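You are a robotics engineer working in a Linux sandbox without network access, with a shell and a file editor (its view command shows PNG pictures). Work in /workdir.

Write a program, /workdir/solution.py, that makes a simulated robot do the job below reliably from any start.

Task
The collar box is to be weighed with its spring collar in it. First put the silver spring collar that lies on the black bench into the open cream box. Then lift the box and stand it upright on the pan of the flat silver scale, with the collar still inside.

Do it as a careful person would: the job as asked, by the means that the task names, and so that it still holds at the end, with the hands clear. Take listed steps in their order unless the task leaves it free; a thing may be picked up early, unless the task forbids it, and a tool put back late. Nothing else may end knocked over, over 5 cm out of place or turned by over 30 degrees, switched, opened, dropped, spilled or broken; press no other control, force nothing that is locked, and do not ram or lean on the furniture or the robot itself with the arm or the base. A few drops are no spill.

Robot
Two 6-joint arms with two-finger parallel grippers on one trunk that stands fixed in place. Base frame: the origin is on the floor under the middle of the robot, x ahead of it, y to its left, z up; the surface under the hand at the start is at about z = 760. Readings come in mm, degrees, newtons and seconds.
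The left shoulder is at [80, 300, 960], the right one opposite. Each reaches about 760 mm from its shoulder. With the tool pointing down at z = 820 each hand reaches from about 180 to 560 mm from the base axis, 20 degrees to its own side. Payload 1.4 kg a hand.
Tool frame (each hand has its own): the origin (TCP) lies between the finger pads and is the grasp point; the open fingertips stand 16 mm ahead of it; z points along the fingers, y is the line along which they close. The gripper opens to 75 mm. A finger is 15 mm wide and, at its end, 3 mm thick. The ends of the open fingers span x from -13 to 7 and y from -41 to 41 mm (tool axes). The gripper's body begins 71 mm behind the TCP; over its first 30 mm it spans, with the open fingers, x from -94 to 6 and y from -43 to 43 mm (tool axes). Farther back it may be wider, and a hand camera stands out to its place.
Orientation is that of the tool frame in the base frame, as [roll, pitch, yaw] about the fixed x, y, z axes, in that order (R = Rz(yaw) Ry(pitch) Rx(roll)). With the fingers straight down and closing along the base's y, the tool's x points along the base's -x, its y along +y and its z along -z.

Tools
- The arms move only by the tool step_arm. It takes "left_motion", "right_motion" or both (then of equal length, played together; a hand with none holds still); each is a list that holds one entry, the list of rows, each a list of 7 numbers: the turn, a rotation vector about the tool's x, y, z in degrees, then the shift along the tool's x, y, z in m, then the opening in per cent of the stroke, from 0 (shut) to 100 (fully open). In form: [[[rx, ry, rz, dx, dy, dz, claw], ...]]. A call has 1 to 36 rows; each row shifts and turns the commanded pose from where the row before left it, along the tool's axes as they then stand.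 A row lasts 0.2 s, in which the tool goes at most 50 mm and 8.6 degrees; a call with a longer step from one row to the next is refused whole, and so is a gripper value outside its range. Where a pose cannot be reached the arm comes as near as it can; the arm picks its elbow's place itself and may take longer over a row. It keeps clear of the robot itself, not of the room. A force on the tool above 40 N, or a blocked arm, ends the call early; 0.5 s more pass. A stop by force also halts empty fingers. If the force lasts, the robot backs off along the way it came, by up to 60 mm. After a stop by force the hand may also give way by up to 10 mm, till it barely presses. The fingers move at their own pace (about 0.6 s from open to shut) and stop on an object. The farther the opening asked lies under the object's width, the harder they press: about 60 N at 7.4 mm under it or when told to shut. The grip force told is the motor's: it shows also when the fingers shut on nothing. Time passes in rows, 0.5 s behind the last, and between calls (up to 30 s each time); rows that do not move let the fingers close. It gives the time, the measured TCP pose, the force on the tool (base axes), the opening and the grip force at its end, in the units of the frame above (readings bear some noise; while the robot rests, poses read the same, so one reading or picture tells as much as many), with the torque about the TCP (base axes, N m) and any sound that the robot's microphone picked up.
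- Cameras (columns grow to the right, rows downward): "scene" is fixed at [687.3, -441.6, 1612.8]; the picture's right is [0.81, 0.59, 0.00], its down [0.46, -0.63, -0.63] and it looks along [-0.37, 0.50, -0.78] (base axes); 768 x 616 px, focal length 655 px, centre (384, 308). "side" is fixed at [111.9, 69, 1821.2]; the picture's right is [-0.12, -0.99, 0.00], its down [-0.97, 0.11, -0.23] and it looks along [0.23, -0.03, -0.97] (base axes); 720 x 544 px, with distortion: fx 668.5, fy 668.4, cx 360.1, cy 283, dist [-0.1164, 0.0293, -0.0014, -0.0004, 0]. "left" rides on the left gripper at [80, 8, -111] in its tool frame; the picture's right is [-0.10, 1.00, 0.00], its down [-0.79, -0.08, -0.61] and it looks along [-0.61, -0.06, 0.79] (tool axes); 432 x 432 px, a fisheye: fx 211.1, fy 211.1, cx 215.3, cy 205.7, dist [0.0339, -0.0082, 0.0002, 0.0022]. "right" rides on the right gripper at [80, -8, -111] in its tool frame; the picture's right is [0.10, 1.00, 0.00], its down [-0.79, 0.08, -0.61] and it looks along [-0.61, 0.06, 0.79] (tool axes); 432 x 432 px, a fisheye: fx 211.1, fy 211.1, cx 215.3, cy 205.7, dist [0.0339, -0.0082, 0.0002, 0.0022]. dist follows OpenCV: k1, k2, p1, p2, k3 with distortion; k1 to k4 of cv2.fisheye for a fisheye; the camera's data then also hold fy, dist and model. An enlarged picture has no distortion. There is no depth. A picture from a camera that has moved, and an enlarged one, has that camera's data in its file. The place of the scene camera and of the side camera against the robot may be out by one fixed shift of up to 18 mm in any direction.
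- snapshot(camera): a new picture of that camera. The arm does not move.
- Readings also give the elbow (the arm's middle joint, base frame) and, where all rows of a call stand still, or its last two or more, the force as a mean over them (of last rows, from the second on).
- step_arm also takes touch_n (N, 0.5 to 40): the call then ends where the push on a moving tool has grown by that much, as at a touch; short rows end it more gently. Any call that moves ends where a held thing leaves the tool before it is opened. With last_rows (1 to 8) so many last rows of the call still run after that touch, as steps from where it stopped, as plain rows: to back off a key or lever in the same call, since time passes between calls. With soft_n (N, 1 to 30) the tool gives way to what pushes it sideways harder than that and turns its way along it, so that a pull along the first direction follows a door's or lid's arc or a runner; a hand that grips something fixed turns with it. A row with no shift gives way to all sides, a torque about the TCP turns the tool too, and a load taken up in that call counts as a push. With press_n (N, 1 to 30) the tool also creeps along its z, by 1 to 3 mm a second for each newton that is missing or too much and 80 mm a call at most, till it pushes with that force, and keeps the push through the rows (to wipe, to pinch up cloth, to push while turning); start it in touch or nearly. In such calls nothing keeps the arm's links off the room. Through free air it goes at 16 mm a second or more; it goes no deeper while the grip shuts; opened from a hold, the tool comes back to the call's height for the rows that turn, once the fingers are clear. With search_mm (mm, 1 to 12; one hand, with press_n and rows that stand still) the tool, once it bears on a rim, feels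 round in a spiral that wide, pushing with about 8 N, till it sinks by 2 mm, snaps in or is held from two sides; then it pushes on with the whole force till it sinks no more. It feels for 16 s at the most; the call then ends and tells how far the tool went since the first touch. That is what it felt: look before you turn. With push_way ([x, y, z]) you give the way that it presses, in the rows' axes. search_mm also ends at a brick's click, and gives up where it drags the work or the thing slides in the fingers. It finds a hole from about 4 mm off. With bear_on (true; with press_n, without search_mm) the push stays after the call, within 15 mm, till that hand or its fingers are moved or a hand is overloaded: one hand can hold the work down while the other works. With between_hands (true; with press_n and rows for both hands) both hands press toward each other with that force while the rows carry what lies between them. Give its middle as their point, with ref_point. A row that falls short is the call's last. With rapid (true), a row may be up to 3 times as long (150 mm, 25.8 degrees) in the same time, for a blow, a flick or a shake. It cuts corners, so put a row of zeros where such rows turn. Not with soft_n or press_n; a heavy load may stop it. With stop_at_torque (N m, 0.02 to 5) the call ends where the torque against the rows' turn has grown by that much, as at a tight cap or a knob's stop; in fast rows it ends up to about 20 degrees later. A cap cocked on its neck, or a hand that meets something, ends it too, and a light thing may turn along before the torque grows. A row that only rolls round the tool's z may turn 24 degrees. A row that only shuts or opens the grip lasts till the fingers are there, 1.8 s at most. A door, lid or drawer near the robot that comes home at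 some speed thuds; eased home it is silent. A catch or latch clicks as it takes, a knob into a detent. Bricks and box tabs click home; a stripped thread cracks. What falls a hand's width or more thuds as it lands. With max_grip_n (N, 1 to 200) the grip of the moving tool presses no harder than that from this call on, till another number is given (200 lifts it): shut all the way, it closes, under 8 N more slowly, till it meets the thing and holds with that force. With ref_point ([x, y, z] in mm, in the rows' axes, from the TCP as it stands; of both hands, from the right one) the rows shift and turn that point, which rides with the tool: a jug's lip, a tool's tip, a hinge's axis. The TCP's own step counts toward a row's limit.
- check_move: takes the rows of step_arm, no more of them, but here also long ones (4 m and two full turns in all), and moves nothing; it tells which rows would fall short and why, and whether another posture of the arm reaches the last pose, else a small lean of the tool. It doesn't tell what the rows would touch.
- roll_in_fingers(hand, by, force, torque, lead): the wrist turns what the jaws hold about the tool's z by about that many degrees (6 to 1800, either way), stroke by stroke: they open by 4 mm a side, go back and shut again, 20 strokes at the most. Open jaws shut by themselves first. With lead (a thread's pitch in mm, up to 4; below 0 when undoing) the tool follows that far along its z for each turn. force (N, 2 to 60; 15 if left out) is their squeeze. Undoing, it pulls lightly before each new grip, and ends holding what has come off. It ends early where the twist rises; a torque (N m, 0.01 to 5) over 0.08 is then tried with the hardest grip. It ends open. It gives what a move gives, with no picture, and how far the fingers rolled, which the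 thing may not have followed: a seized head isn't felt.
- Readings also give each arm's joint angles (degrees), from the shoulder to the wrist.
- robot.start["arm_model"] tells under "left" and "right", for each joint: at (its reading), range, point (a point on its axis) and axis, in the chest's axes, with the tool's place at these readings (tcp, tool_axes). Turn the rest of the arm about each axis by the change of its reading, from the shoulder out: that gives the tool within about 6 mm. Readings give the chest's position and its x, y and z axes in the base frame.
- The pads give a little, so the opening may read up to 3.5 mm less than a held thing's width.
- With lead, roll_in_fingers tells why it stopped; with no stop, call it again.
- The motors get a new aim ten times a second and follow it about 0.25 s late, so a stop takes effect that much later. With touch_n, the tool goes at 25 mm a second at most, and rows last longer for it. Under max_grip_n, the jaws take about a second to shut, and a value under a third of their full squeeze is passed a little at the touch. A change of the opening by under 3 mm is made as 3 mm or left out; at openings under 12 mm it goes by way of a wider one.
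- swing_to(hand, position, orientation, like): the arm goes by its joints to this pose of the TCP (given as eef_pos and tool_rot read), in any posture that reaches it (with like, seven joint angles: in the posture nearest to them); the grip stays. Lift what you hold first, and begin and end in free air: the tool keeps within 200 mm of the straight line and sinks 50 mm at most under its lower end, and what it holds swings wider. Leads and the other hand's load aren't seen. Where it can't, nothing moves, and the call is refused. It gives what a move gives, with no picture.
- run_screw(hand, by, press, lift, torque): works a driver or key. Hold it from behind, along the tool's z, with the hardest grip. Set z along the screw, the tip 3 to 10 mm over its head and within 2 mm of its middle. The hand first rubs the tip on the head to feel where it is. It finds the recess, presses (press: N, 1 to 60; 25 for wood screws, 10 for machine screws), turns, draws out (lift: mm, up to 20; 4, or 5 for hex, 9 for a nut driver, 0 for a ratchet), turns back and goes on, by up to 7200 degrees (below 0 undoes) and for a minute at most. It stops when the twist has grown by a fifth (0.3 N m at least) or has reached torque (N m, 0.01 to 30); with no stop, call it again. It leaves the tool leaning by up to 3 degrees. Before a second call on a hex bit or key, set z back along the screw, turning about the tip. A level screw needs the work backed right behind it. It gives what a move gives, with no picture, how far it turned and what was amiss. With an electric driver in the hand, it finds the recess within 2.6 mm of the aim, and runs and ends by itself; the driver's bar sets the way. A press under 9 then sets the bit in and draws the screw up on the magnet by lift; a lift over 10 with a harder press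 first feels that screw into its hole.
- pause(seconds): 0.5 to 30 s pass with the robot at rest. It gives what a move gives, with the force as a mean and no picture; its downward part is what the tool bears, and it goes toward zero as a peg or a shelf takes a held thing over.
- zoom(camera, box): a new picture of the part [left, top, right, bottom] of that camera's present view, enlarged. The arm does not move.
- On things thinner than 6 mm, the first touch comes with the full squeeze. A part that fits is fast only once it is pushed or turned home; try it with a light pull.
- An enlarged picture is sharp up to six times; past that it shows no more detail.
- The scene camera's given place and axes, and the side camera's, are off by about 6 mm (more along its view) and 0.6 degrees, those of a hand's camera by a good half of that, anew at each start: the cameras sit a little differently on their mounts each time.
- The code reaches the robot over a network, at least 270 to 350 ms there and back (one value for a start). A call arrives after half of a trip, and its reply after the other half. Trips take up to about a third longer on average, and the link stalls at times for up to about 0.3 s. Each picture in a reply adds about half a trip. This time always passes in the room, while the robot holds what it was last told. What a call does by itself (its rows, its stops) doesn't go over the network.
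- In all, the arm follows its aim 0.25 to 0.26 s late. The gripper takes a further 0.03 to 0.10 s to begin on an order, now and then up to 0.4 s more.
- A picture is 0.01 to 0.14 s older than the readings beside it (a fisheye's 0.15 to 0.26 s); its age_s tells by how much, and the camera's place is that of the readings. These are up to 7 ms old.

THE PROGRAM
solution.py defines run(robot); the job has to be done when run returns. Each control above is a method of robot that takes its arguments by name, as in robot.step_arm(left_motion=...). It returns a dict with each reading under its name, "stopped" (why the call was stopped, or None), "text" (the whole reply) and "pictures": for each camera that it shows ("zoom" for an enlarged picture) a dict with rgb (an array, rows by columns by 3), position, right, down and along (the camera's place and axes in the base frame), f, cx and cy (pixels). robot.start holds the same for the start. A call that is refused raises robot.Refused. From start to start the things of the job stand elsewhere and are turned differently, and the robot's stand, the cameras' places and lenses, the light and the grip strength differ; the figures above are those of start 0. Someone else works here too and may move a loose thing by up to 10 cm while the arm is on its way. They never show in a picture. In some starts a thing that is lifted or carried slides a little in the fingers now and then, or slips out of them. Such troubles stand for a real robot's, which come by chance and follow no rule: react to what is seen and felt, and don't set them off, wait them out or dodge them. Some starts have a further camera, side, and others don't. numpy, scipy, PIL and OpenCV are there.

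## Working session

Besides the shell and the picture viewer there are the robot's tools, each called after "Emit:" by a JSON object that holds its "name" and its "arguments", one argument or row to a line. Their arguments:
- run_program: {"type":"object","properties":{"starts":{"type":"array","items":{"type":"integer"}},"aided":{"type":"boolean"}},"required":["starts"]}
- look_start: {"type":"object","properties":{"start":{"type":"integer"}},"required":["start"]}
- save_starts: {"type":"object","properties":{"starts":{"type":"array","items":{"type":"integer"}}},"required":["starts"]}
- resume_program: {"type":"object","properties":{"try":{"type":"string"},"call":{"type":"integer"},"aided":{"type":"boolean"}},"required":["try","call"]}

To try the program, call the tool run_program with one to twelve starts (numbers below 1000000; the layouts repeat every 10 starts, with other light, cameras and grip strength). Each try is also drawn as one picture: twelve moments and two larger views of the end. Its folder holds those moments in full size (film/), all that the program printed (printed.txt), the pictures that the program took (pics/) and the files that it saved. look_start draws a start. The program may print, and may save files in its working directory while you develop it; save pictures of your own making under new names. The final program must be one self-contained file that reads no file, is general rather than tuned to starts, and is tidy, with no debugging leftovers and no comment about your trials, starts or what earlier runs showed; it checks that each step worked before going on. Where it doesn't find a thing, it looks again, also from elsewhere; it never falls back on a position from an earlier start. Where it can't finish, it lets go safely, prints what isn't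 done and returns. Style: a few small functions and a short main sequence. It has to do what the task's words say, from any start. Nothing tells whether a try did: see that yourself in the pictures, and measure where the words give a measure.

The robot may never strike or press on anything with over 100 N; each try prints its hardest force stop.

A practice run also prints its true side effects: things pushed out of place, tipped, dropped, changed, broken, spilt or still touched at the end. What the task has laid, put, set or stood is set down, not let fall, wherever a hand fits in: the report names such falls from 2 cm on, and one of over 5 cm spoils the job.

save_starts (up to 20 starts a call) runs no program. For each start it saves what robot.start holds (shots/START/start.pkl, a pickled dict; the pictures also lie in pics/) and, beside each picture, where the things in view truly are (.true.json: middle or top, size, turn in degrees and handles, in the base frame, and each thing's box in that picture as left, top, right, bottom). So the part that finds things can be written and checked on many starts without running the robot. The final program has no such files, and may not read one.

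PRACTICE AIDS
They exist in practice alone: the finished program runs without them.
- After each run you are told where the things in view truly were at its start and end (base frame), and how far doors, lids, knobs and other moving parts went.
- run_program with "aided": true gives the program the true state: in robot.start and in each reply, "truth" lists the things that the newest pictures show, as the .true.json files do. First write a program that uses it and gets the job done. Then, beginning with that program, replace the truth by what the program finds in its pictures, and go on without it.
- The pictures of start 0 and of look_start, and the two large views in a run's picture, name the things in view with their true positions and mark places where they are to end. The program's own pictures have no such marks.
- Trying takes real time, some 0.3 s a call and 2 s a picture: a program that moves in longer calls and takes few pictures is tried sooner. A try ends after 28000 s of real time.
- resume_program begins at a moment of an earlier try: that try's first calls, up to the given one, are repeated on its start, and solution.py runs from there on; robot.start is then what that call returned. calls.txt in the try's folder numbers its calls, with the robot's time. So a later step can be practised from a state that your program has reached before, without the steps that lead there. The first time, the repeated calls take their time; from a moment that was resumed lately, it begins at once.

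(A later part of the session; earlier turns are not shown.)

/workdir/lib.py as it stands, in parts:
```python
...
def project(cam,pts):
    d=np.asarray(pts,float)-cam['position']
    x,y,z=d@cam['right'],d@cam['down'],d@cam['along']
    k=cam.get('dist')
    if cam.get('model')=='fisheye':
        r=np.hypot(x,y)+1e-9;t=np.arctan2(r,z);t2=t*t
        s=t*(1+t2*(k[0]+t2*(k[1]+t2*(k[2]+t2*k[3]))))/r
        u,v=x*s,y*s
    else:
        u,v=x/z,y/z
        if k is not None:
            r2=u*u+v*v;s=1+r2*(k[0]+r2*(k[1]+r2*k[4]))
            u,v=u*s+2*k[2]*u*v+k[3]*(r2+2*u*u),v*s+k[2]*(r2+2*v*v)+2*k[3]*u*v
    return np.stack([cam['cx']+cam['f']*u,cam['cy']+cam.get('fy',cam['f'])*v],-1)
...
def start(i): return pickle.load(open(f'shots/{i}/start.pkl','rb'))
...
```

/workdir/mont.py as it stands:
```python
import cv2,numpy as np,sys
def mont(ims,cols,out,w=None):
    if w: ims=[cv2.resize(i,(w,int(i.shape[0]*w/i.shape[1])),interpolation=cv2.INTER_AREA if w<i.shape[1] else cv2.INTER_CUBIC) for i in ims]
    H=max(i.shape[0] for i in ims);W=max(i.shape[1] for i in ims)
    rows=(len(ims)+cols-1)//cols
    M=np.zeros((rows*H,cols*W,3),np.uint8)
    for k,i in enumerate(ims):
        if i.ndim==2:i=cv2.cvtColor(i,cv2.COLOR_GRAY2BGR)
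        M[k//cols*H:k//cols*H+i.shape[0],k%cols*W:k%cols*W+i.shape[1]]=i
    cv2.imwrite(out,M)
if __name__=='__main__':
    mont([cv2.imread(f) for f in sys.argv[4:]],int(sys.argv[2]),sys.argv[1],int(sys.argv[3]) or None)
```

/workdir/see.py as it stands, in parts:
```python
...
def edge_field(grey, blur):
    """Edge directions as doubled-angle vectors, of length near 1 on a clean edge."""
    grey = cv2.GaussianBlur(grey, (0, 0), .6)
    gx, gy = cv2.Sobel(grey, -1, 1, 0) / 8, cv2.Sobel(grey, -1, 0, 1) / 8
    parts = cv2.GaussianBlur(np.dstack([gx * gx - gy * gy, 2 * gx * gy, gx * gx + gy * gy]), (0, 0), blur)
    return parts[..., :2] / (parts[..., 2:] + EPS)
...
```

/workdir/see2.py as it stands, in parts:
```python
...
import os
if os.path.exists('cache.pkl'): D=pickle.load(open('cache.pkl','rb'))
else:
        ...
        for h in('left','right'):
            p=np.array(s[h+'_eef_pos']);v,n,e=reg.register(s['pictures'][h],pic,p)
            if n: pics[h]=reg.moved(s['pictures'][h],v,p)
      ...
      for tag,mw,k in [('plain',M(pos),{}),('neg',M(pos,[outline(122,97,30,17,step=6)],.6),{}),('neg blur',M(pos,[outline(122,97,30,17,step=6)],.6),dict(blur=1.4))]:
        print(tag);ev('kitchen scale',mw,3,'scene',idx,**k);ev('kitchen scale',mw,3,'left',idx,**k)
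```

```bash
cd /workdir
cat > dev.py <<'E'
"""Put the spring collar into the box, then stand the box on the scale.

Lengths are in mm, angles in degrees, poses are 4x4 matrices. The scene camera sets the frame.
A hand finds its true pose in that frame by matching the bench's speckles in its own picture.
"""
import itertools

import cv2
import numpy as np
from numpy.linalg import inv, norm
from scipy.optimize import least_squares
from scipy.spatial.transform import Rotation

BENCH = 760.0
WORK_AREA = np.array([[220, -620], [820, 620]])
BOX_HEIGHT, BOX_FLOOR = 177.0, 3.0
SCALE_HEIGHT = 18.0
PAN_MIDDLE, TARE_BUTTON = (18, 0, SCALE_HEIGHT), (-86, -55, SCALE_HEIGHT)
RING_RADIUS, HANDLE_ANGLE, HANDLE_REACH = 27.5, 26.5, 104.0
SHOULDER = {"left": np.array([60.0, 300, 960]), "right": np.array([60.0, -300, 960])}
WRIST = (-43.6, 0, -166.4)
STROKE = 75.0
UP = np.array([0.0, 0, 1])


class GiveUp(Exception):
    """The job cannot be finished."""


# ---------------------------------------------------------------- geometry

def frame(x=0, y=0, z=0, yaw=0, pitch=0, roll=0):
    """A pose, or a stack of poses where the arguments are arrays."""
    values = np.stack(np.broadcast_arrays(x, y, z, roll, pitch, yaw), -1).astype(float)
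    pose = np.zeros(values.shape[:-1] + (4, 4))
    turn = Rotation.from_euler("xyz", values[..., 3:].reshape(-1, 3), degrees=True)
    pose[..., :3, :3] = turn.as_matrix().reshape(values.shape[:-1] + (3, 3))
    pose[..., :3, 3], pose[..., 3, 3] = values[..., :3], 1
    return pose


def tool(x=0, y=0, z=0, yaw=0, lean=0, roll=0):
    """A tool pose with the fingers down; lean points them forward, roll to the left."""
    return frame(x, y, z, yaw, -lean, roll) @ frame(pitch=180)


def apply(pose, points):
    return np.asarray(points) @ np.swapaxes(pose[..., :3, :3], -1, -2) + pose[..., None, :3, 3]


def raised(pose, mm):
    return frame(z=mm) @ pose


def nudged(pose, x, y, z, yaw=0, pitch=0, roll=0):
    """The pose shifted along, and turned in place about, the base axes."""
    place = frame(*pose[:3, 3])
    return place @ frame(x, y, z, yaw, pitch, roll) @ inv(place) @ pose


def wrap(angle):
    return (angle + 180) % 360 - 180


def heading(vector):
    return np.degrees(np.arctan2(vector[..., 1], vector[..., 0]))


def tilt(pose):
    return np.degrees(np.arccos(np.clip(pose[..., 2, 2], -1, 1)))


def apart(a, b):
    """Distance and angle between two poses."""
    turn = Rotation.from_matrix(a[:3, :3].T @ b[:3, :3])
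    return norm(a[:3, 3] - b[:3, 3]), np.degrees(turn.magnitude())


def outside(points, half_x, half_y, radius):
    """Signed distance from a rounded rectangle, seen from above."""
    a, b = abs(points[..., 0]) - half_x + radius, abs(points[..., 1]) - half_y + radius
    return np.hypot(a.clip(0), b.clip(0)) + np.minimum(np.maximum(a, b), 0) - radius


def search(score, middle, spread, count=500, rounds=8):
    """Maximise score(*values) by drawing samples ever closer round the best ones."""
    random = np.random.default_rng(0)
    samples = np.vstack([middle, middle + random.normal(size=(2 * count, len(middle))) * spread])
    for _ in range(rounds):
        scores = score(*samples.T)
        best = samples[np.argsort(-scores)[:count // 10]]
        scatter = 1.5 * np.cov(best.T) + 1e-4 * np.eye(len(middle))
        samples = np.vstack([best, random.multivariate_normal(best.mean(0), scatter, count)])
    return best[0], scores.max()


# ---------------------------------------------------------------- what the things look like

def outline(half_x, half_y, radius, z, step, at=(0, 0)):
    """Short pieces of edge (pairs of points) round a rounded rectangle."""
    turn = np.radians(np.r_[0:90:9j, 90:180:9j, 180:270:9j, 270:360:9j, 0])
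    corner = np.repeat([[1, 1], [-1, 1], [-1, -1], [1, -1], [1, 1]], [9, 9, 9, 9, 1], 0)
    line = corner * [half_x - radius, half_y - radius] + radius * np.c_[np.cos(turn), np.sin(turn)] + at
    run = np.r_[0, np.cumsum(norm(np.diff(line, axis=0), axis=1))]
    s = np.arange(0, run[-1] - 1, step)[:, None] + [0, 1]
    return np.stack([np.interp(s, run, line[:, 0]), np.interp(s, run, line[:, 1]), z + 0 * s], -1)


def spoke(angle, near, z, step):
    r = np.arange(near, HANDLE_REACH - 2, step)[:, None] + [0, 1]
    return np.stack([r * np.cos(np.radians(angle)), r * np.sin(np.radians(angle)), z + 0 * r], -1)


EDGES = {
    "box": np.vstack([outline(135, 97.5, 35, 175, 14), outline(126, 88.5, 27, 175, 14), outline(109.5, 72, 20, 2, 18)]),
    "scale": np.vstack([outline(109, 84, 17, 17, 8), outline(12, 30, 1, 17, 7, (-86, 0)),
                        outline(9, 9, 9, 17, 7, TARE_BUTTON[:2])]),
    "collar": np.vstack([outline(RING_RADIUS, RING_RADIUS, RING_RADIUS, z, 7) for z in (4, 11, 18)]
                        + [spoke(side * HANDLE_ANGLE, 36, z, 5) for side in (-1, 1) for z in (4, 18)]),
}
GOOD_MATCH = {"box": 0.4, "scale": 0.35, "collar": 0.4}
COLLAR_BALLS = np.array([(*piece[0], 3) for piece in EDGES["collar"][::3]]
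                        + [(*spoke(side * HANDLE_ANGLE, 101, z, 5)[0, 0], 4) for side in (-1, 1) for z in (4, 18)])


def hand_balls(opening):
    """The hand as balls (x, y, z, radius) in the tool frame; the first eight are the fingers."""
    half = opening / 2
    finger = [(3, half, 12, 4), (-9, half, 12, 4), (2, half + 8, -20, 6), (-38, half + 8, -22, 6)]
    slide = [(x, half + 22, -55, 6) for x in (3, -45, -87)] + [(x, 37, -70, 6) for x in (2, -43, -87)]
    body = [(-44, 0, z, 30) for z in (-105, -130, -155, -180)] + [(-75, 0, -102, 20)]
    camera = [(87, 0, -115, 20), (55, 0, -120, 12), (20, 0, -122, 12)]
    return np.array([(x, side * y, z, r) for x, y, z, r in finger + slide for side in (-1, 1)] + body + camera)


# ---------------------------------------------------------------- pictures

def project(picture, points):
    offset = points - picture["position"]
    x, y, z = (offset @ picture[axis] for axis in ("right", "down", "along"))
    if picture.get("model") == "fisheye":
        radius = np.hypot(x, y) + 1e-9
        angle = np.arctan2(radius, z)
        gain = angle * np.polyval([*picture["dist"][::-1], 1], angle * angle) / radius
    else:
        gain = 1 / np.maximum(z, 1e-3)
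    return np.stack([picture["cx"] + picture["f"] * gain * x, picture["cy"] + picture["f"] * gain * y], -1)


def moved(picture, motion):
    """The picture with its camera's pose corrected by a rigid motion."""
    axes = {axis: motion[:3, :3] @ picture[axis] for axis in ("right", "down", "along")}
    return {**picture, **axes, "position": apply(motion, [picture["position"]])[0]}


def prepared(picture):
    """The picture with a grey copy and a mask of its usable pixels."""
    grey = np.sqrt(picture["rgb"].astype(np.float32).mean(2))
    return {**picture, "grey": grey, "clear": np.pad(np.ones(np.subtract(grey.shape, 4), np.float32), 2)}


def mask_hand(picture, pose, opening):
    """Mask out of a hand's picture the hand itself and the lens's dark rim."""
    clear = picture["clear"]
    rows, columns = np.indices(clear.shape)
    clear[np.hypot(rows - len(clear) / 2, columns - len(clear) / 2) > 0.565 * len(clear)] = 0
    near, far = opening / 2 - 3, opening / 2 + 32
    finger = np.array([(9, near, 20), (9, near + 9, 20), (-15, near, 20), (-92, near, -48), (9, near, -60), (9, far, -48)])
    body = np.array([(x, y, z) for y in (-48, 48) for x, z in ((-92, -55), (9, -50), (-10, -150))])
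    for part in (finger, finger * [1, -1, 1], body):
        cv2.fillConvexPoly(clear, cv2.convexHull(project(picture, apply(pose, part)).astype(np.int32)), 0)


def sample(image, pixels):
    return cv2.remap(image, pixels.astype(np.float32), None, cv2.INTER_LINEAR)


def level_grid(area, mm, z):
    x, y = np.meshgrid(np.arange(area[0][0], area[1][0], mm), np.arange(area[0][1], area[1][1], mm))
    return np.dstack([x, y, z + 0 * x]).astype(float)


def from_above(picture, grid, box=None):
    """The picture laid out on a level grid, and where on it the view is clear."""
    pixels, ray = project(picture, grid), picture["position"] - grid
    clear = (sample(picture["clear"], pixels) > 0.99) & (norm(ray, axis=-1) < 3 * ray[..., 2])
    for height in np.linspace(10, BOX_HEIGHT, 6) if box is not None else ():
        crossing = grid + ray * (box[2, 3] + height - grid[..., 2:]) / ray[..., 2:]
        clear &= outside(apply(inv(box), crossing), 118 + height / 8, 80 + height / 8, 30) > 0
    return sample(picture["grey"], pixels), clear


def edge_field(grey, width=1):
    """Edge directions as doubled-angle vectors, of length near 1 on a clean edge."""
    grey = cv2.GaussianBlur(grey, (0, 0), 0.6)
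    gx, gy = cv2.Sobel(grey, -1, 1, 0) / 8, cv2.Sobel(grey, -1, 0, 1) / 8
    parts = cv2.GaussianBlur(np.dstack([gx * gx - gy * gy, 2 * gx * gy, gx * gx + gy * gy]), (0, 0), 0.9)
    return parts[..., :2] / (cv2.dilate(parts[..., 2], np.ones((width, width)))[..., None] + 0.02)


def across(direction):
    """The doubled-angle vector of an edge that runs in this direction."""
    dx, dy = direction[..., 0], direction[..., 1]
    return np.stack([dy * dy - dx * dx, -2 * dx * dy], -1) / (dx * dx + dy * dy + 1e-12)[..., None]


def sweep(picture, name, area, z, box=None, count=1):
    """The best few level poses of a thing within an area, tried at every place and turn."""
    edges, mm = EDGES[name], {"box": 4, "scale": 3, "collar": 2.5}[name]
    pad = int(norm(edges[..., :2], axis=-1).max() / mm) + 2
    fields = {}
    for height in set(edges[:, 0, 2]):
        grid = level_grid(area + mm * np.array([[-pad], [pad]]), mm, z + height)
        grey, clear = from_above(picture, grid, box)
        fields[height] = edge_field(grey) * clear[..., None]
    yaws, scores = np.arange(0, 180 if name == "box" else 360, 120 / pad), []
    for yaw in yaws:
        pieces, score = apply(frame(yaw=yaw), edges) / mm, 0
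        for height, field in fields.items():
            layer = pieces[edges[:, 0, 2] == height]
            template = np.zeros((2 * pad + 1, 2 * pad + 1, 2), np.float32)
            cells = np.round(layer[:, 0]).astype(int) + pad
            np.add.at(template, (cells[:, 1], cells[:, 0]), across(layer[:, 1] - layer[:, 0]))
            score = score + cv2.matchTemplate(field, template, cv2.TM_CCORR)
        scores.append(score)
    best, turn, poses = np.max(scores, 0), np.argmax(scores, 0), []
    for _ in range(count):
        row, column = np.unravel_index(best.argmax(), best.shape)
        poses.append(frame(*grid[row + pad, column + pad, :2], z, yaws[turn[row, column]]))
        cv2.circle(best, (int(column), int(row)), int(35 / mm), -1, -1)
    return poses


def fit(pictures, name, pose, spread):
    """Refine a thing's pose on its edges; spread is the doubt in x, y, z, yaw, pitch and roll.

    Gives the pose and the share of the edges that the best picture confirms.
    """
    edges, spread, values = EDGES[name], np.array(spread, float), np.zeros(6)
    pivot = frame(*edges.mean((0, 1)))
    sharp = [edge_field(p["grey"], 5) * p["clear"][..., None] for p in pictures]
    broad = [edge_field(p["grey"]) * p["clear"][..., None] for p in pictures]

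    def posed(*values):
        return pose @ pivot @ frame(*(v * s for v, s in zip(values, spread))) @ inv(pivot)

    def matches(fields, poses):
        points = apply(poses, edges.reshape(-1, 3))
        for picture, field in zip(pictures, fields):
            pixels = project(picture, points)
            yield (sample(field, pixels[:, ::2]) * across(pixels[:, 1::2] - pixels[:, ::2])).sum(-1).mean(-1)

    for fields, blur, reach in ((broad, 3, 1), (sharp, 0.8, 0.25)):
        fields = [cv2.GaussianBlur(field, (0, 0), blur) for field in fields]
        values, _ = search(lambda *v: sum(matches(fields, posed(*v))) - 0.002 * np.square(v).sum(0),
                           values, reach, count=300, rounds=7)
    match = max(matches(broad, posed(*values)[None]))[0]
    DBG.fit(name, pictures, EDGES[name], project, apply, pose, posed(*values), match, spread) #DBG
    return posed(*values), match


def speckles(picture, grid):
    grey, clear = from_above(picture, grid)
    return (cv2.GaussianBlur(grey, (0, 0), 1) - cv2.GaussianBlur(grey, (0, 0), 4)) * clear, clear


def speckle_pairs(picture, reference, grid, reach, half=15):
    """Bench points as a picture places them, and where the reference shows the same speckles."""
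    (seen, clear), (known, _) = speckles(picture, grid), speckles(reference, grid)
    edge, pairs = half + reach, []
    for row, column in itertools.product(range(edge, len(grid) - edge, 12), range(edge, grid.shape[1] - edge, 12)):
        patch = np.s_[row - half:row + half + 1, column - half:column + half + 1]
        if clear[patch].mean() < 0.9:
            continue
        window = known[row - edge:row + edge + 1, column - edge:column + edge + 1]
        match = cv2.matchTemplate(window, seen[patch], cv2.TM_CCOEFF_NORMED)
        _, peak, _, (j, i) = cv2.minMaxLoc(match)
        if peak > 0.45 and 0 < min(i, j) and max(i, j) < 2 * reach:
            fine = [(a - c) / (2 * (a - 2 * b + c) - 1e-9) for a, b, c in (match[i, j - 1:j + 2], match[i - 1:i + 2, j])]
            there = grid[row + i - reach, column + j - reach] + np.r_[fine, 0] * (grid[1, 1] - grid[0, 0])
            pairs.append((grid[row, column], there))
    return np.array(pairs).reshape(-1, 2, 3)


def register(picture, reference):
    """The rigid motion that brings a hand's picture onto the scene picture's bench, or None."""
    middle = (picture["position"] + 130 * picture["along"])[:2]
    grid = level_grid([middle - 320, middle + 320], 1.5, BENCH)
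    eye, values = frame(*picture["position"]), np.zeros(6)

    def motion(values):
        return eye @ frame(*values) @ inv(eye)

    for reach, slack in ((30, 4), (6, 1.5)):
        guess = moved(picture, motion(values))
        pairs = speckle_pairs(guess, reference, grid, reach)
        if len(pairs) < 12:
            DBG.log('register: few pairs', reach, len(pairs)) #DBG
            return None
        agree = cv2.findHomography(pairs[:, 0, :2].copy(), pairs[:, 1, :2].copy(), cv2.RANSAC, slack)[1].ravel() > 0
        pixels, points = project(guess, pairs[agree, 0]), pairs[agree, 1]
        if agree.sum() < 12:
            DBG.log('register: few agree', reach, len(pairs), agree.sum()) #DBG
            return None
        values = least_squares(lambda v: np.r_[(project(moved(picture, motion(v)), points) - pixels).ravel(),
                                               v * [0.1, 0.1, 0.1, 0.3, 0.3, 0.3]], values, loss="soft_l1").x
    DBG.log('register', np.round(values, 1), len(pairs), agree.sum()) #DBG
    return motion(values) if norm(values[:3]) < 60 and norm(values[3:]) < 10 else None

E
cat > dbg.py <<'E'

class DBG:
    n = 0; f = None; rig = None; recs = []
    @classmethod
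    def log(c, *a):
        if c.f is None: c.f = open('log.txt', 'w')
        print('%5.1f' % (c.rig.now['clock'] if c.rig else 0), *a, file=c.f, flush=True)
    @staticmethod
    def p(T, tool=False):
        if T is None: return 'None'
        R = T[:3, :3] @ (np.diag([-1., 1, -1]) if tool else np.eye(3))
        r, p, y = Rotation.from_matrix(R).as_euler('xyz', degrees=True)
        return '[%.0f %.0f %.0f | %.1f %.1f %.1f]' % (*T[:3, 3], y, -p if tool else p, r)
    @classmethod
    def fit(c, name, pics, E, project, apply, a, b, match, spread):
        c.n += 1
        ims = []
        for p in pics:
            im = p['rgb'][:, :, ::-1].copy(); im[p['clear'] < .5] //= 2
            for T, col in ((a, (255, 0, 0)), (b, (0, 0, 255))):
                for u in project(p, apply(T, E[:, 0])):
                    if abs(u).max() < 1e4: cv2.circle(im, (int(round(u[0])), int(round(u[1]))), 1, col, -1)
            ims.append(cv2.resize(im, (im.shape[1] * 432 // im.shape[0], 432), interpolation=cv2.INTER_AREA))
        cv2.imwrite('fit%02d_%s.jpg' % (c.n, name), np.hstack(ims))
        import pickle
        pickle.dump((name, [{k: (v > .5 if k == 'clear' else v) for k, v in p.items() if k != 'grey'} for p in pics], a, b, spread), open('fit%02d.pkl' % c.n, 'wb'))
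        c.log('fit', c.n, name, c.p(a), '->', c.p(b), '%.2f' % match, 'hand' if pics[-1].get('model') else 'zoom', len(pics))
    @classmethod
    def truth(c, reply):
        for t in reply.get('truth') or []:
            if 'size' in t and 'centre' in t:
                s = (t['name'].split()[-1], t['centre'], t['yaw'], t['tilt'], t['foot_top_z'][0])
                if s not in c.recs[-6:]: c.recs.append(s); c.log('      TRUTH', *s)
E
python3 - <<'E'
import os,pickle,time
os.makedirs('/workdir/t',exist_ok=True);os.chdir('/workdir')
from lib import truth
import dev
exec(open('dbg.py').read(),dev.__dict__)
from dev import *
os.chdir('t')
for i in (2,5):
    s,z=pickle.load(open(f'../runs/002_start{i}/z.pkl','rb'));sc=prepared(s['pictures']['scene'])
    box=None
    for name in('box','scale','collar'):
        t0=time.time();c=sweep(sc,name,WORK_AREA,BENCH,box,3);t1=time.time()
        pic=prepared(z['scene_'+name]) if 'scene_'+name in z else sc
        for p in c[:1]:
            T,m=fit([pic],name,p,[4,4,15,2,0,0]);T,m=fit([pic],name,T,[3,3,5,1,2,2])
        if name=='box':box=T
        print(name,t1-t0,time.time()-t1)
s,rec=pickle.load(open('../runs/004_start2/z.pkl','rb'));sc=prepared(s['pictures']['scene'])
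for tag,c,p,o,tr in rec:
    if c=='left':
        p=prepared(p);R=frame(*o['left_eef_pos'],*o['left_tool_rot'][::-1]);mask_hand(p,R,o['left_width'])
        t0=time.time();m=register(p,sc);t1=time.time()
        b=[t for t in tr if t['name']=='A-marked box' and 'centre' in t][0];DBG.log(tag,b['centre'],b['yaw'],b['tilt'],b['foot_top_z'])
        p=moved(p,m)
        fit([p],'box',frame(b['centre'][0]+14,b['centre'][1]+1,b['centre'][2]-88.5,b['yaw']),[6,6,6,2,3,4]);t2=time.time()
        fit([p],'scale',frame(547,258,760,0),[6,6,0,2,0,0])
print(t1-t0,t2-t1)
E
cat t/log.txt | cut -c7-
```

```text
box 0.5789508819580078 0.24474692344665527
scale 1.2273504734039307 0.18051886558532715
collar 3.651060104370117 0.2071068286895752
box 0.5672545433044434 0.24370598793029785
scale 1.242652177810669 0.19126129150390625
collar 3.5477418899536133 0.19220399856567383
fit 1 box [488 20 760 | 0.0 0.0 0.0] -> [488 20 752 | -0.9 0.0 0.0] 0.73 zoom 1
fit 2 box [488 20 752 | -0.9 0.0 0.0] -> [491 20 754 | -0.6 -0.9 -0.0] 0.74 zoom 1
fit 3 scale [547 256 760 | 0.0 0.0 0.0] -> [547 257 761 | -0.3 0.0 0.0] 0.55 zoom 1
fit 4 scale [547 257 761 | -0.3 0.0 0.0] -> [547 257 761 | -0.0 -1.2 -0.6] 0.55 zoom 1
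fit 5 collar [550 -212 760 | 171.4 0.0 0.0] -> [550 -208 752 | 177.3 0.0 0.0] 0.65 zoom 1
fit 6 collar [550 -208 752 | 177.3 0.0 0.0] -> [551 -210 752 | 176.7 -1.2 -3.6] 0.67 zoom 1
fit 7 box [616 -44 760 | 12.0 0.0 0.0] -> [614 -35 751 | 12.0 0.0 0.0] 0.73 zoom 1
fit 8 box [614 -35 751 | 12.0 0.0 0.0] -> [613 -34 751 | 12.2 0.2 0.2] 0.74 zoom 1
fit 9 scale [556 184 760 | 0.0 0.0 0.0] -> [563 193 746 | -0.2 0.0 0.0] 0.71 zoom 1
fit 10 scale [563 193 746 | -0.2 0.0 0.0] -> [562 192 747 | -0.1 0.1 -0.3] 0.71 zoom 1
fit 11 collar [580 -308 760 | 68.6 0.0 0.0] -> [582 -312 755 | 73.1 0.0 0.0] 0.84 zoom 1
fit 12 collar [582 -312 755 | 73.1 0.0 0.0] -> [582 -311 755 | 72.8 -2.2 2.2] 0.85 zoom 1
register [-15.8  -5.  -20.   -0.   -5.1   0.8] 84 21
above [476.0, 19.0, 848.0] 180.0 0 [760.0, 937.0]
fit 13 box [490 20 760 | 180.0 0.0 0.0] -> [494 16 751 | 180.0 3.6 -0.0] 0.57 hand 1
fit 14 scale [547 258 760 | 0.0 0.0 0.0] -> [535 251 760 | 1.6 0.0 0.0] 0.93 hand 1
register [ -0.5   0.2 -14.6  -1.1  -1.6   0.1] 75 21
at [476.0, 19.0, 848.0] 180.0 0 [760.0, 937.0]
fit 15 box [490 20 760 | 180.0 0.0 0.0] -> [487 9 748 | 179.7 0.0 2.5] 0.39 hand 1
fit 16 scale [547 258 760 | 0.0 0.0 0.0] -> [535 248 760 | -0.1 0.0 0.0] 0.68 hand 1
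register: few agree 6 37 9
up [471.0, 42.0, 848.0] 180.0 0 [760.0, 937.0]Traceback (most recent call last):
  File "<stdin>", line 24, in <module>
  File "/workdir/dev.py", line 152, in moved
    axes = {axis: motion[:3, :3] @ picture[axis] for axis in ("right", "down", "along")}
                  ~~~~~~^^^^^^^^
TypeError: 'NoneType' object is not subscriptable
```

```bash
cd /workdir; cat > cal.py <<'E'
import os,pickle,time,sys
import dev
exec(open('dbg.py').read(),dev.__dict__)
from dev import *
os.chdir('t')
np.set_printoptions(suppress=True,precision=1,linewidth=160)
s,rec=pickle.load(open('../runs/003_start2/z.pkl','rb'));sc=moved(prepared(s['pictures']['scene']),frame(z=7))
M=s['arm_model']['right'];chest=frame(*s['chest position'])
def fk(q):
    T=chest
    for p,a,d in zip(M['point'],M['axis'],np.array(q)-M['at']):
        R=np.eye(4);R[:3,:3]=Rotation.from_rotvec(np.array(a)*d,degrees=True).as_matrix();T=T@frame(*p)@R@inv(frame(*p))
    return T
D=[]
for tag,c,p,o,tr in rec:
    if c=='right':
        p=prepared(p);R=frame(*o['right_eef_pos'],*o['right_tool_rot'][::-1]);mask_hand(p,R,o['right_width'])
        m=register(p,sc)
        if m is None: print('none',tag);continue
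        g=moved(p,m);mid=(p['position']+130*p['along'])[:2]
        pr=speckle_pairs(g,sc,level_grid([mid-320,mid+320],1.5,BENCH),4)
        D.append((tag,p,R,np.array(o['right_joint angles']),project(g,pr[:,0]),pr[:,1],m))
def corr(v,q): return frame(*v[7:10],0,*v[10:12])@fk(q+v[:7])@inv(fk(q))
def solve(D,pri):
    return least_squares(lambda v:np.concatenate([(project(moved(p,corr(v,q)),W)-px).ravel()/np.sqrt(len(W))*5 for _,p,R,q,px,W,m in D]+[v*pri]),np.zeros(12),loss='soft_l1').x
def show(v):
    print(v);E=[]
    for tag,p,R,q,px,W,m in D:
        A=corr(v,q)@R;B=m@R;E.append(np.r_[A[:3,3]-B[:3,3],Rotation.from_matrix(A[:3,:3]@B[:3,:3].T).as_rotvec(degrees=True)])
    return np.array(E)
pri=np.array([1,1,1,1,.3,.3,.3,.05,.05,.1,5,5])
E=show(solve(D,pri))
for d,e in zip(D,E):print(d[0],len(d[5]),e)
for idx in([0],[4],[0,4,6],[0,8]):
    E=show(solve([D[i] for i in idx],pri));print(idx,'rms',np.sqrt((E**2).mean(0)),'max',abs(E).max(0))
E
python3 cal.py
```

```text
[-1.5  5.7  0.  -1.   0.3 -3.   2.1 85.7 -9.1 -2.8 -4.4 -0.8]
((400, -300, 950), 0, 0) 209 [ 1.4 -1.5  0.1  0.1  0.4 -0.2]
((400, -300, 950), 0, 0) 244 [ 1.8 -0.7 -0.7 -0.   0.5 -0.2]
((440, -340, 950), 90, 0) 322 [-2.   1.6 -1.8 -0.2 -0.1 -0.1]
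((440, -260, 950), -90, 0) 289 [ 2.4 -1.7  1.   0.5  0.8  0.1]
((400, -300, 850), 0, 0) 179 [ 0.5  0.9 -1.4 -0.2  0.5  0.1]
((500, -300, 850), 0, 15) 263 [ 1.7  1.4 -1.9 -0.3  0.2 -0. ]
((600, -300, 850), 0, 35) 281 [ 2.6  1.2 -0.8 -0.5  0.1 -0.2]
((600, -300, 980), 0, 45) 357 [ 5.1  2.7  0.9 -0.5 -0.1 -0.2]
((550, -250, 850), 80, 25) 222 [-0.2  2.9 -2.6 -0.9 -0.1  0.2]
((550, -350, 850), -80, 25) 247 [ 1.2 -3.4  0.3  0.9  0.3  0. ]
((350, -400, 850), -40, 0) 132 [-0.2 -1.9 -0.7  1.3  0.2  0.2]
((300, -250, 850), 40, 0) 143 [-0.8  0.6  2.6 -0.7  0.5  0.3]
((400, -300, 850), 0, 0) 181 [ 0.1 -0.4 -1.4 -0.1  0.6 -0.3]
[-0.2  0.1 -0.  -0.   0.1 -2.2  3.2 12.8 -1.6  0.8  0.   0. ]
[0] rms [2.1 5.  1.4 0.3 0.3 0.2] max [ 3.6 10.   2.6  0.6  0.6  0.5]
[-0.3 -0.  -0.  -0.1  0.1 -2.6  3.3 12.7 -5.7  1.4  0.   0. ]
[4] rms [2.2 3.8 2.2 0.6 0.4 0.2] max [3.7 6.9 4.4 0.9 0.7 0.3]
[-1.6  3.6 -0.  -4.3  1.  -3.4  2.  -1.5 -8.7  4.3  0.  -0.6]
[0, 4, 6] rms [1.4 4.8 2.9 0.5 0.3 0.2] max [ 3.6 11.3  7.4  1.   0.4  0.4]
[-3.4  1.   0.   1.3 -1.5 -2.8  0.1 14.3 14.2 12.8  0.  -0.1]
[0, 8] rms [3.4 3.3 1.7 0.7 0.6 0.3] max [7.9 7.2 5.5 1.4 1.  0.8]
```

```bash
cd /workdir; cat > dims.py <<'E'
import os,pickle,time,sys
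from lib import truth,start
import dev
exec(open('dbg.py').read(),dev.__dict__)
from dev import *
D=pickle.load(open('cache.pkl','rb'))
S=[start(i) for i in range(40)]
dev.DBG.fit=lambda *a:None
np.set_printoptions(suppress=True,precision=1,linewidth=160)
R=[];keep=[]
for (i,t,box,off,pics),s in zip(D,S):
    sc=prepared(s['pictures']['scene'])
    T,m=fit([sc],'box',box,[5,5,15,2,0,0]);T,m=fit([sc],'box',T,[2,2,5,1,0,0])
    U,n=fit([sc],'scale',frame(*(np.array(t['kitchen scale']['centre'][:2])+T[:2,3]-t['A-marked box']['centre'][:2]),T[2,3]),[4,4,10,1,0,0])
    R.append([*(T[:2,3]-t['A-marked box']['centre'][:2]),T[2,3]-760,m*100,*(U[:2,3]-t['kitchen scale']['centre'][:2]),U[2,3]-760,n*100]);keep.append((sc,T,U,n))
R=np.array(R);print(R.mean(0),R.std(0));g=R[:,7]>65;print('scale-box',(R[g,4:7]-R[g,:3]).mean(0),(R[g,4:7]-R[g,:3]).std(0),g.sum());print(R[:12,2],R[10:22,2])
# edge strength profile across the box outline, per height, averaged over the starts
import cv2
from mont import mont
ims=[]
F=[(sc,T,edge_field(sc['grey'],5)) for sc,T,U,n in keep]
for name,rng,hs in(('rim',np.arange(-16,8,.5),np.arange(155,186,.5)),('foot',np.arange(-10,14,.5),np.arange(-10,21,.5))):
  for axis in(0,1):
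    M=np.zeros((len(hs),len(rng)))
    base={'rim':(135,97.5),'foot':(109.5,72)}[name][axis];other=np.linspace(-45,45,10) if axis==0 else np.linspace(-80,80,10)
    d,h,o=np.meshgrid(rng,hs,other)
    for sc,T,f in F:
        for sg in(1,-1):
            P=np.stack([sg*(base+d),o,h] if axis==0 else [o,sg*(base+d),h],-1).reshape(len(hs),-1,3);Q=P+([0,1,0] if axis==0 else [1,0,0])
            a,b=project(sc,apply(T,P)),project(sc,apply(T,Q));M+=(sample(f,a)*across(b-a)).sum(-1).reshape(d.shape).mean(-1)/80
    im=cv2.resize(cv2.applyColorMap(np.clip(M[::-1]*290,0,255).astype(np.uint8),cv2.COLORMAP_TURBO),None,fx=7,fy=7,interpolation=cv2.INTER_NEAREST)
    for k,v in enumerate(rng):
        if v%4==0:cv2.putText(im,'%g'%(base+v),(k*7-8,428),0,.35,(255,255,255));cv2.line(im,(k*7+3,410),(k*7+3,418),(255,255,255))
    for k,v in enumerate(hs[::-1]):
        if v%5==0:cv2.putText(im,'%g'%v,(0,k*7+7),0,.35,(255,255,255))
    ims.append(im)
mont(ims,4,'v/c.png')
E
python3 dims.py
```

```text
[-0.  -0.4  0.3 71.7  0.8 -1.4  1.8 69.2] [10.3  7.   6.4  5.5 10.7  8.   7.8 14.1]
scale-box [ 1.1 -1.4  1.5] [2.7 1.7 3. ] 24
[ 10.3   1.4  -7.2  -8.8   8.3  -7.8   2.1 -11.2   7.1  -0.9   8.4   5.7] [ 8.4  5.7  5.9  5.6 -0.4 -0.9  3.5 -1.5 -3.1 -0.7  6.  -3.1]
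```

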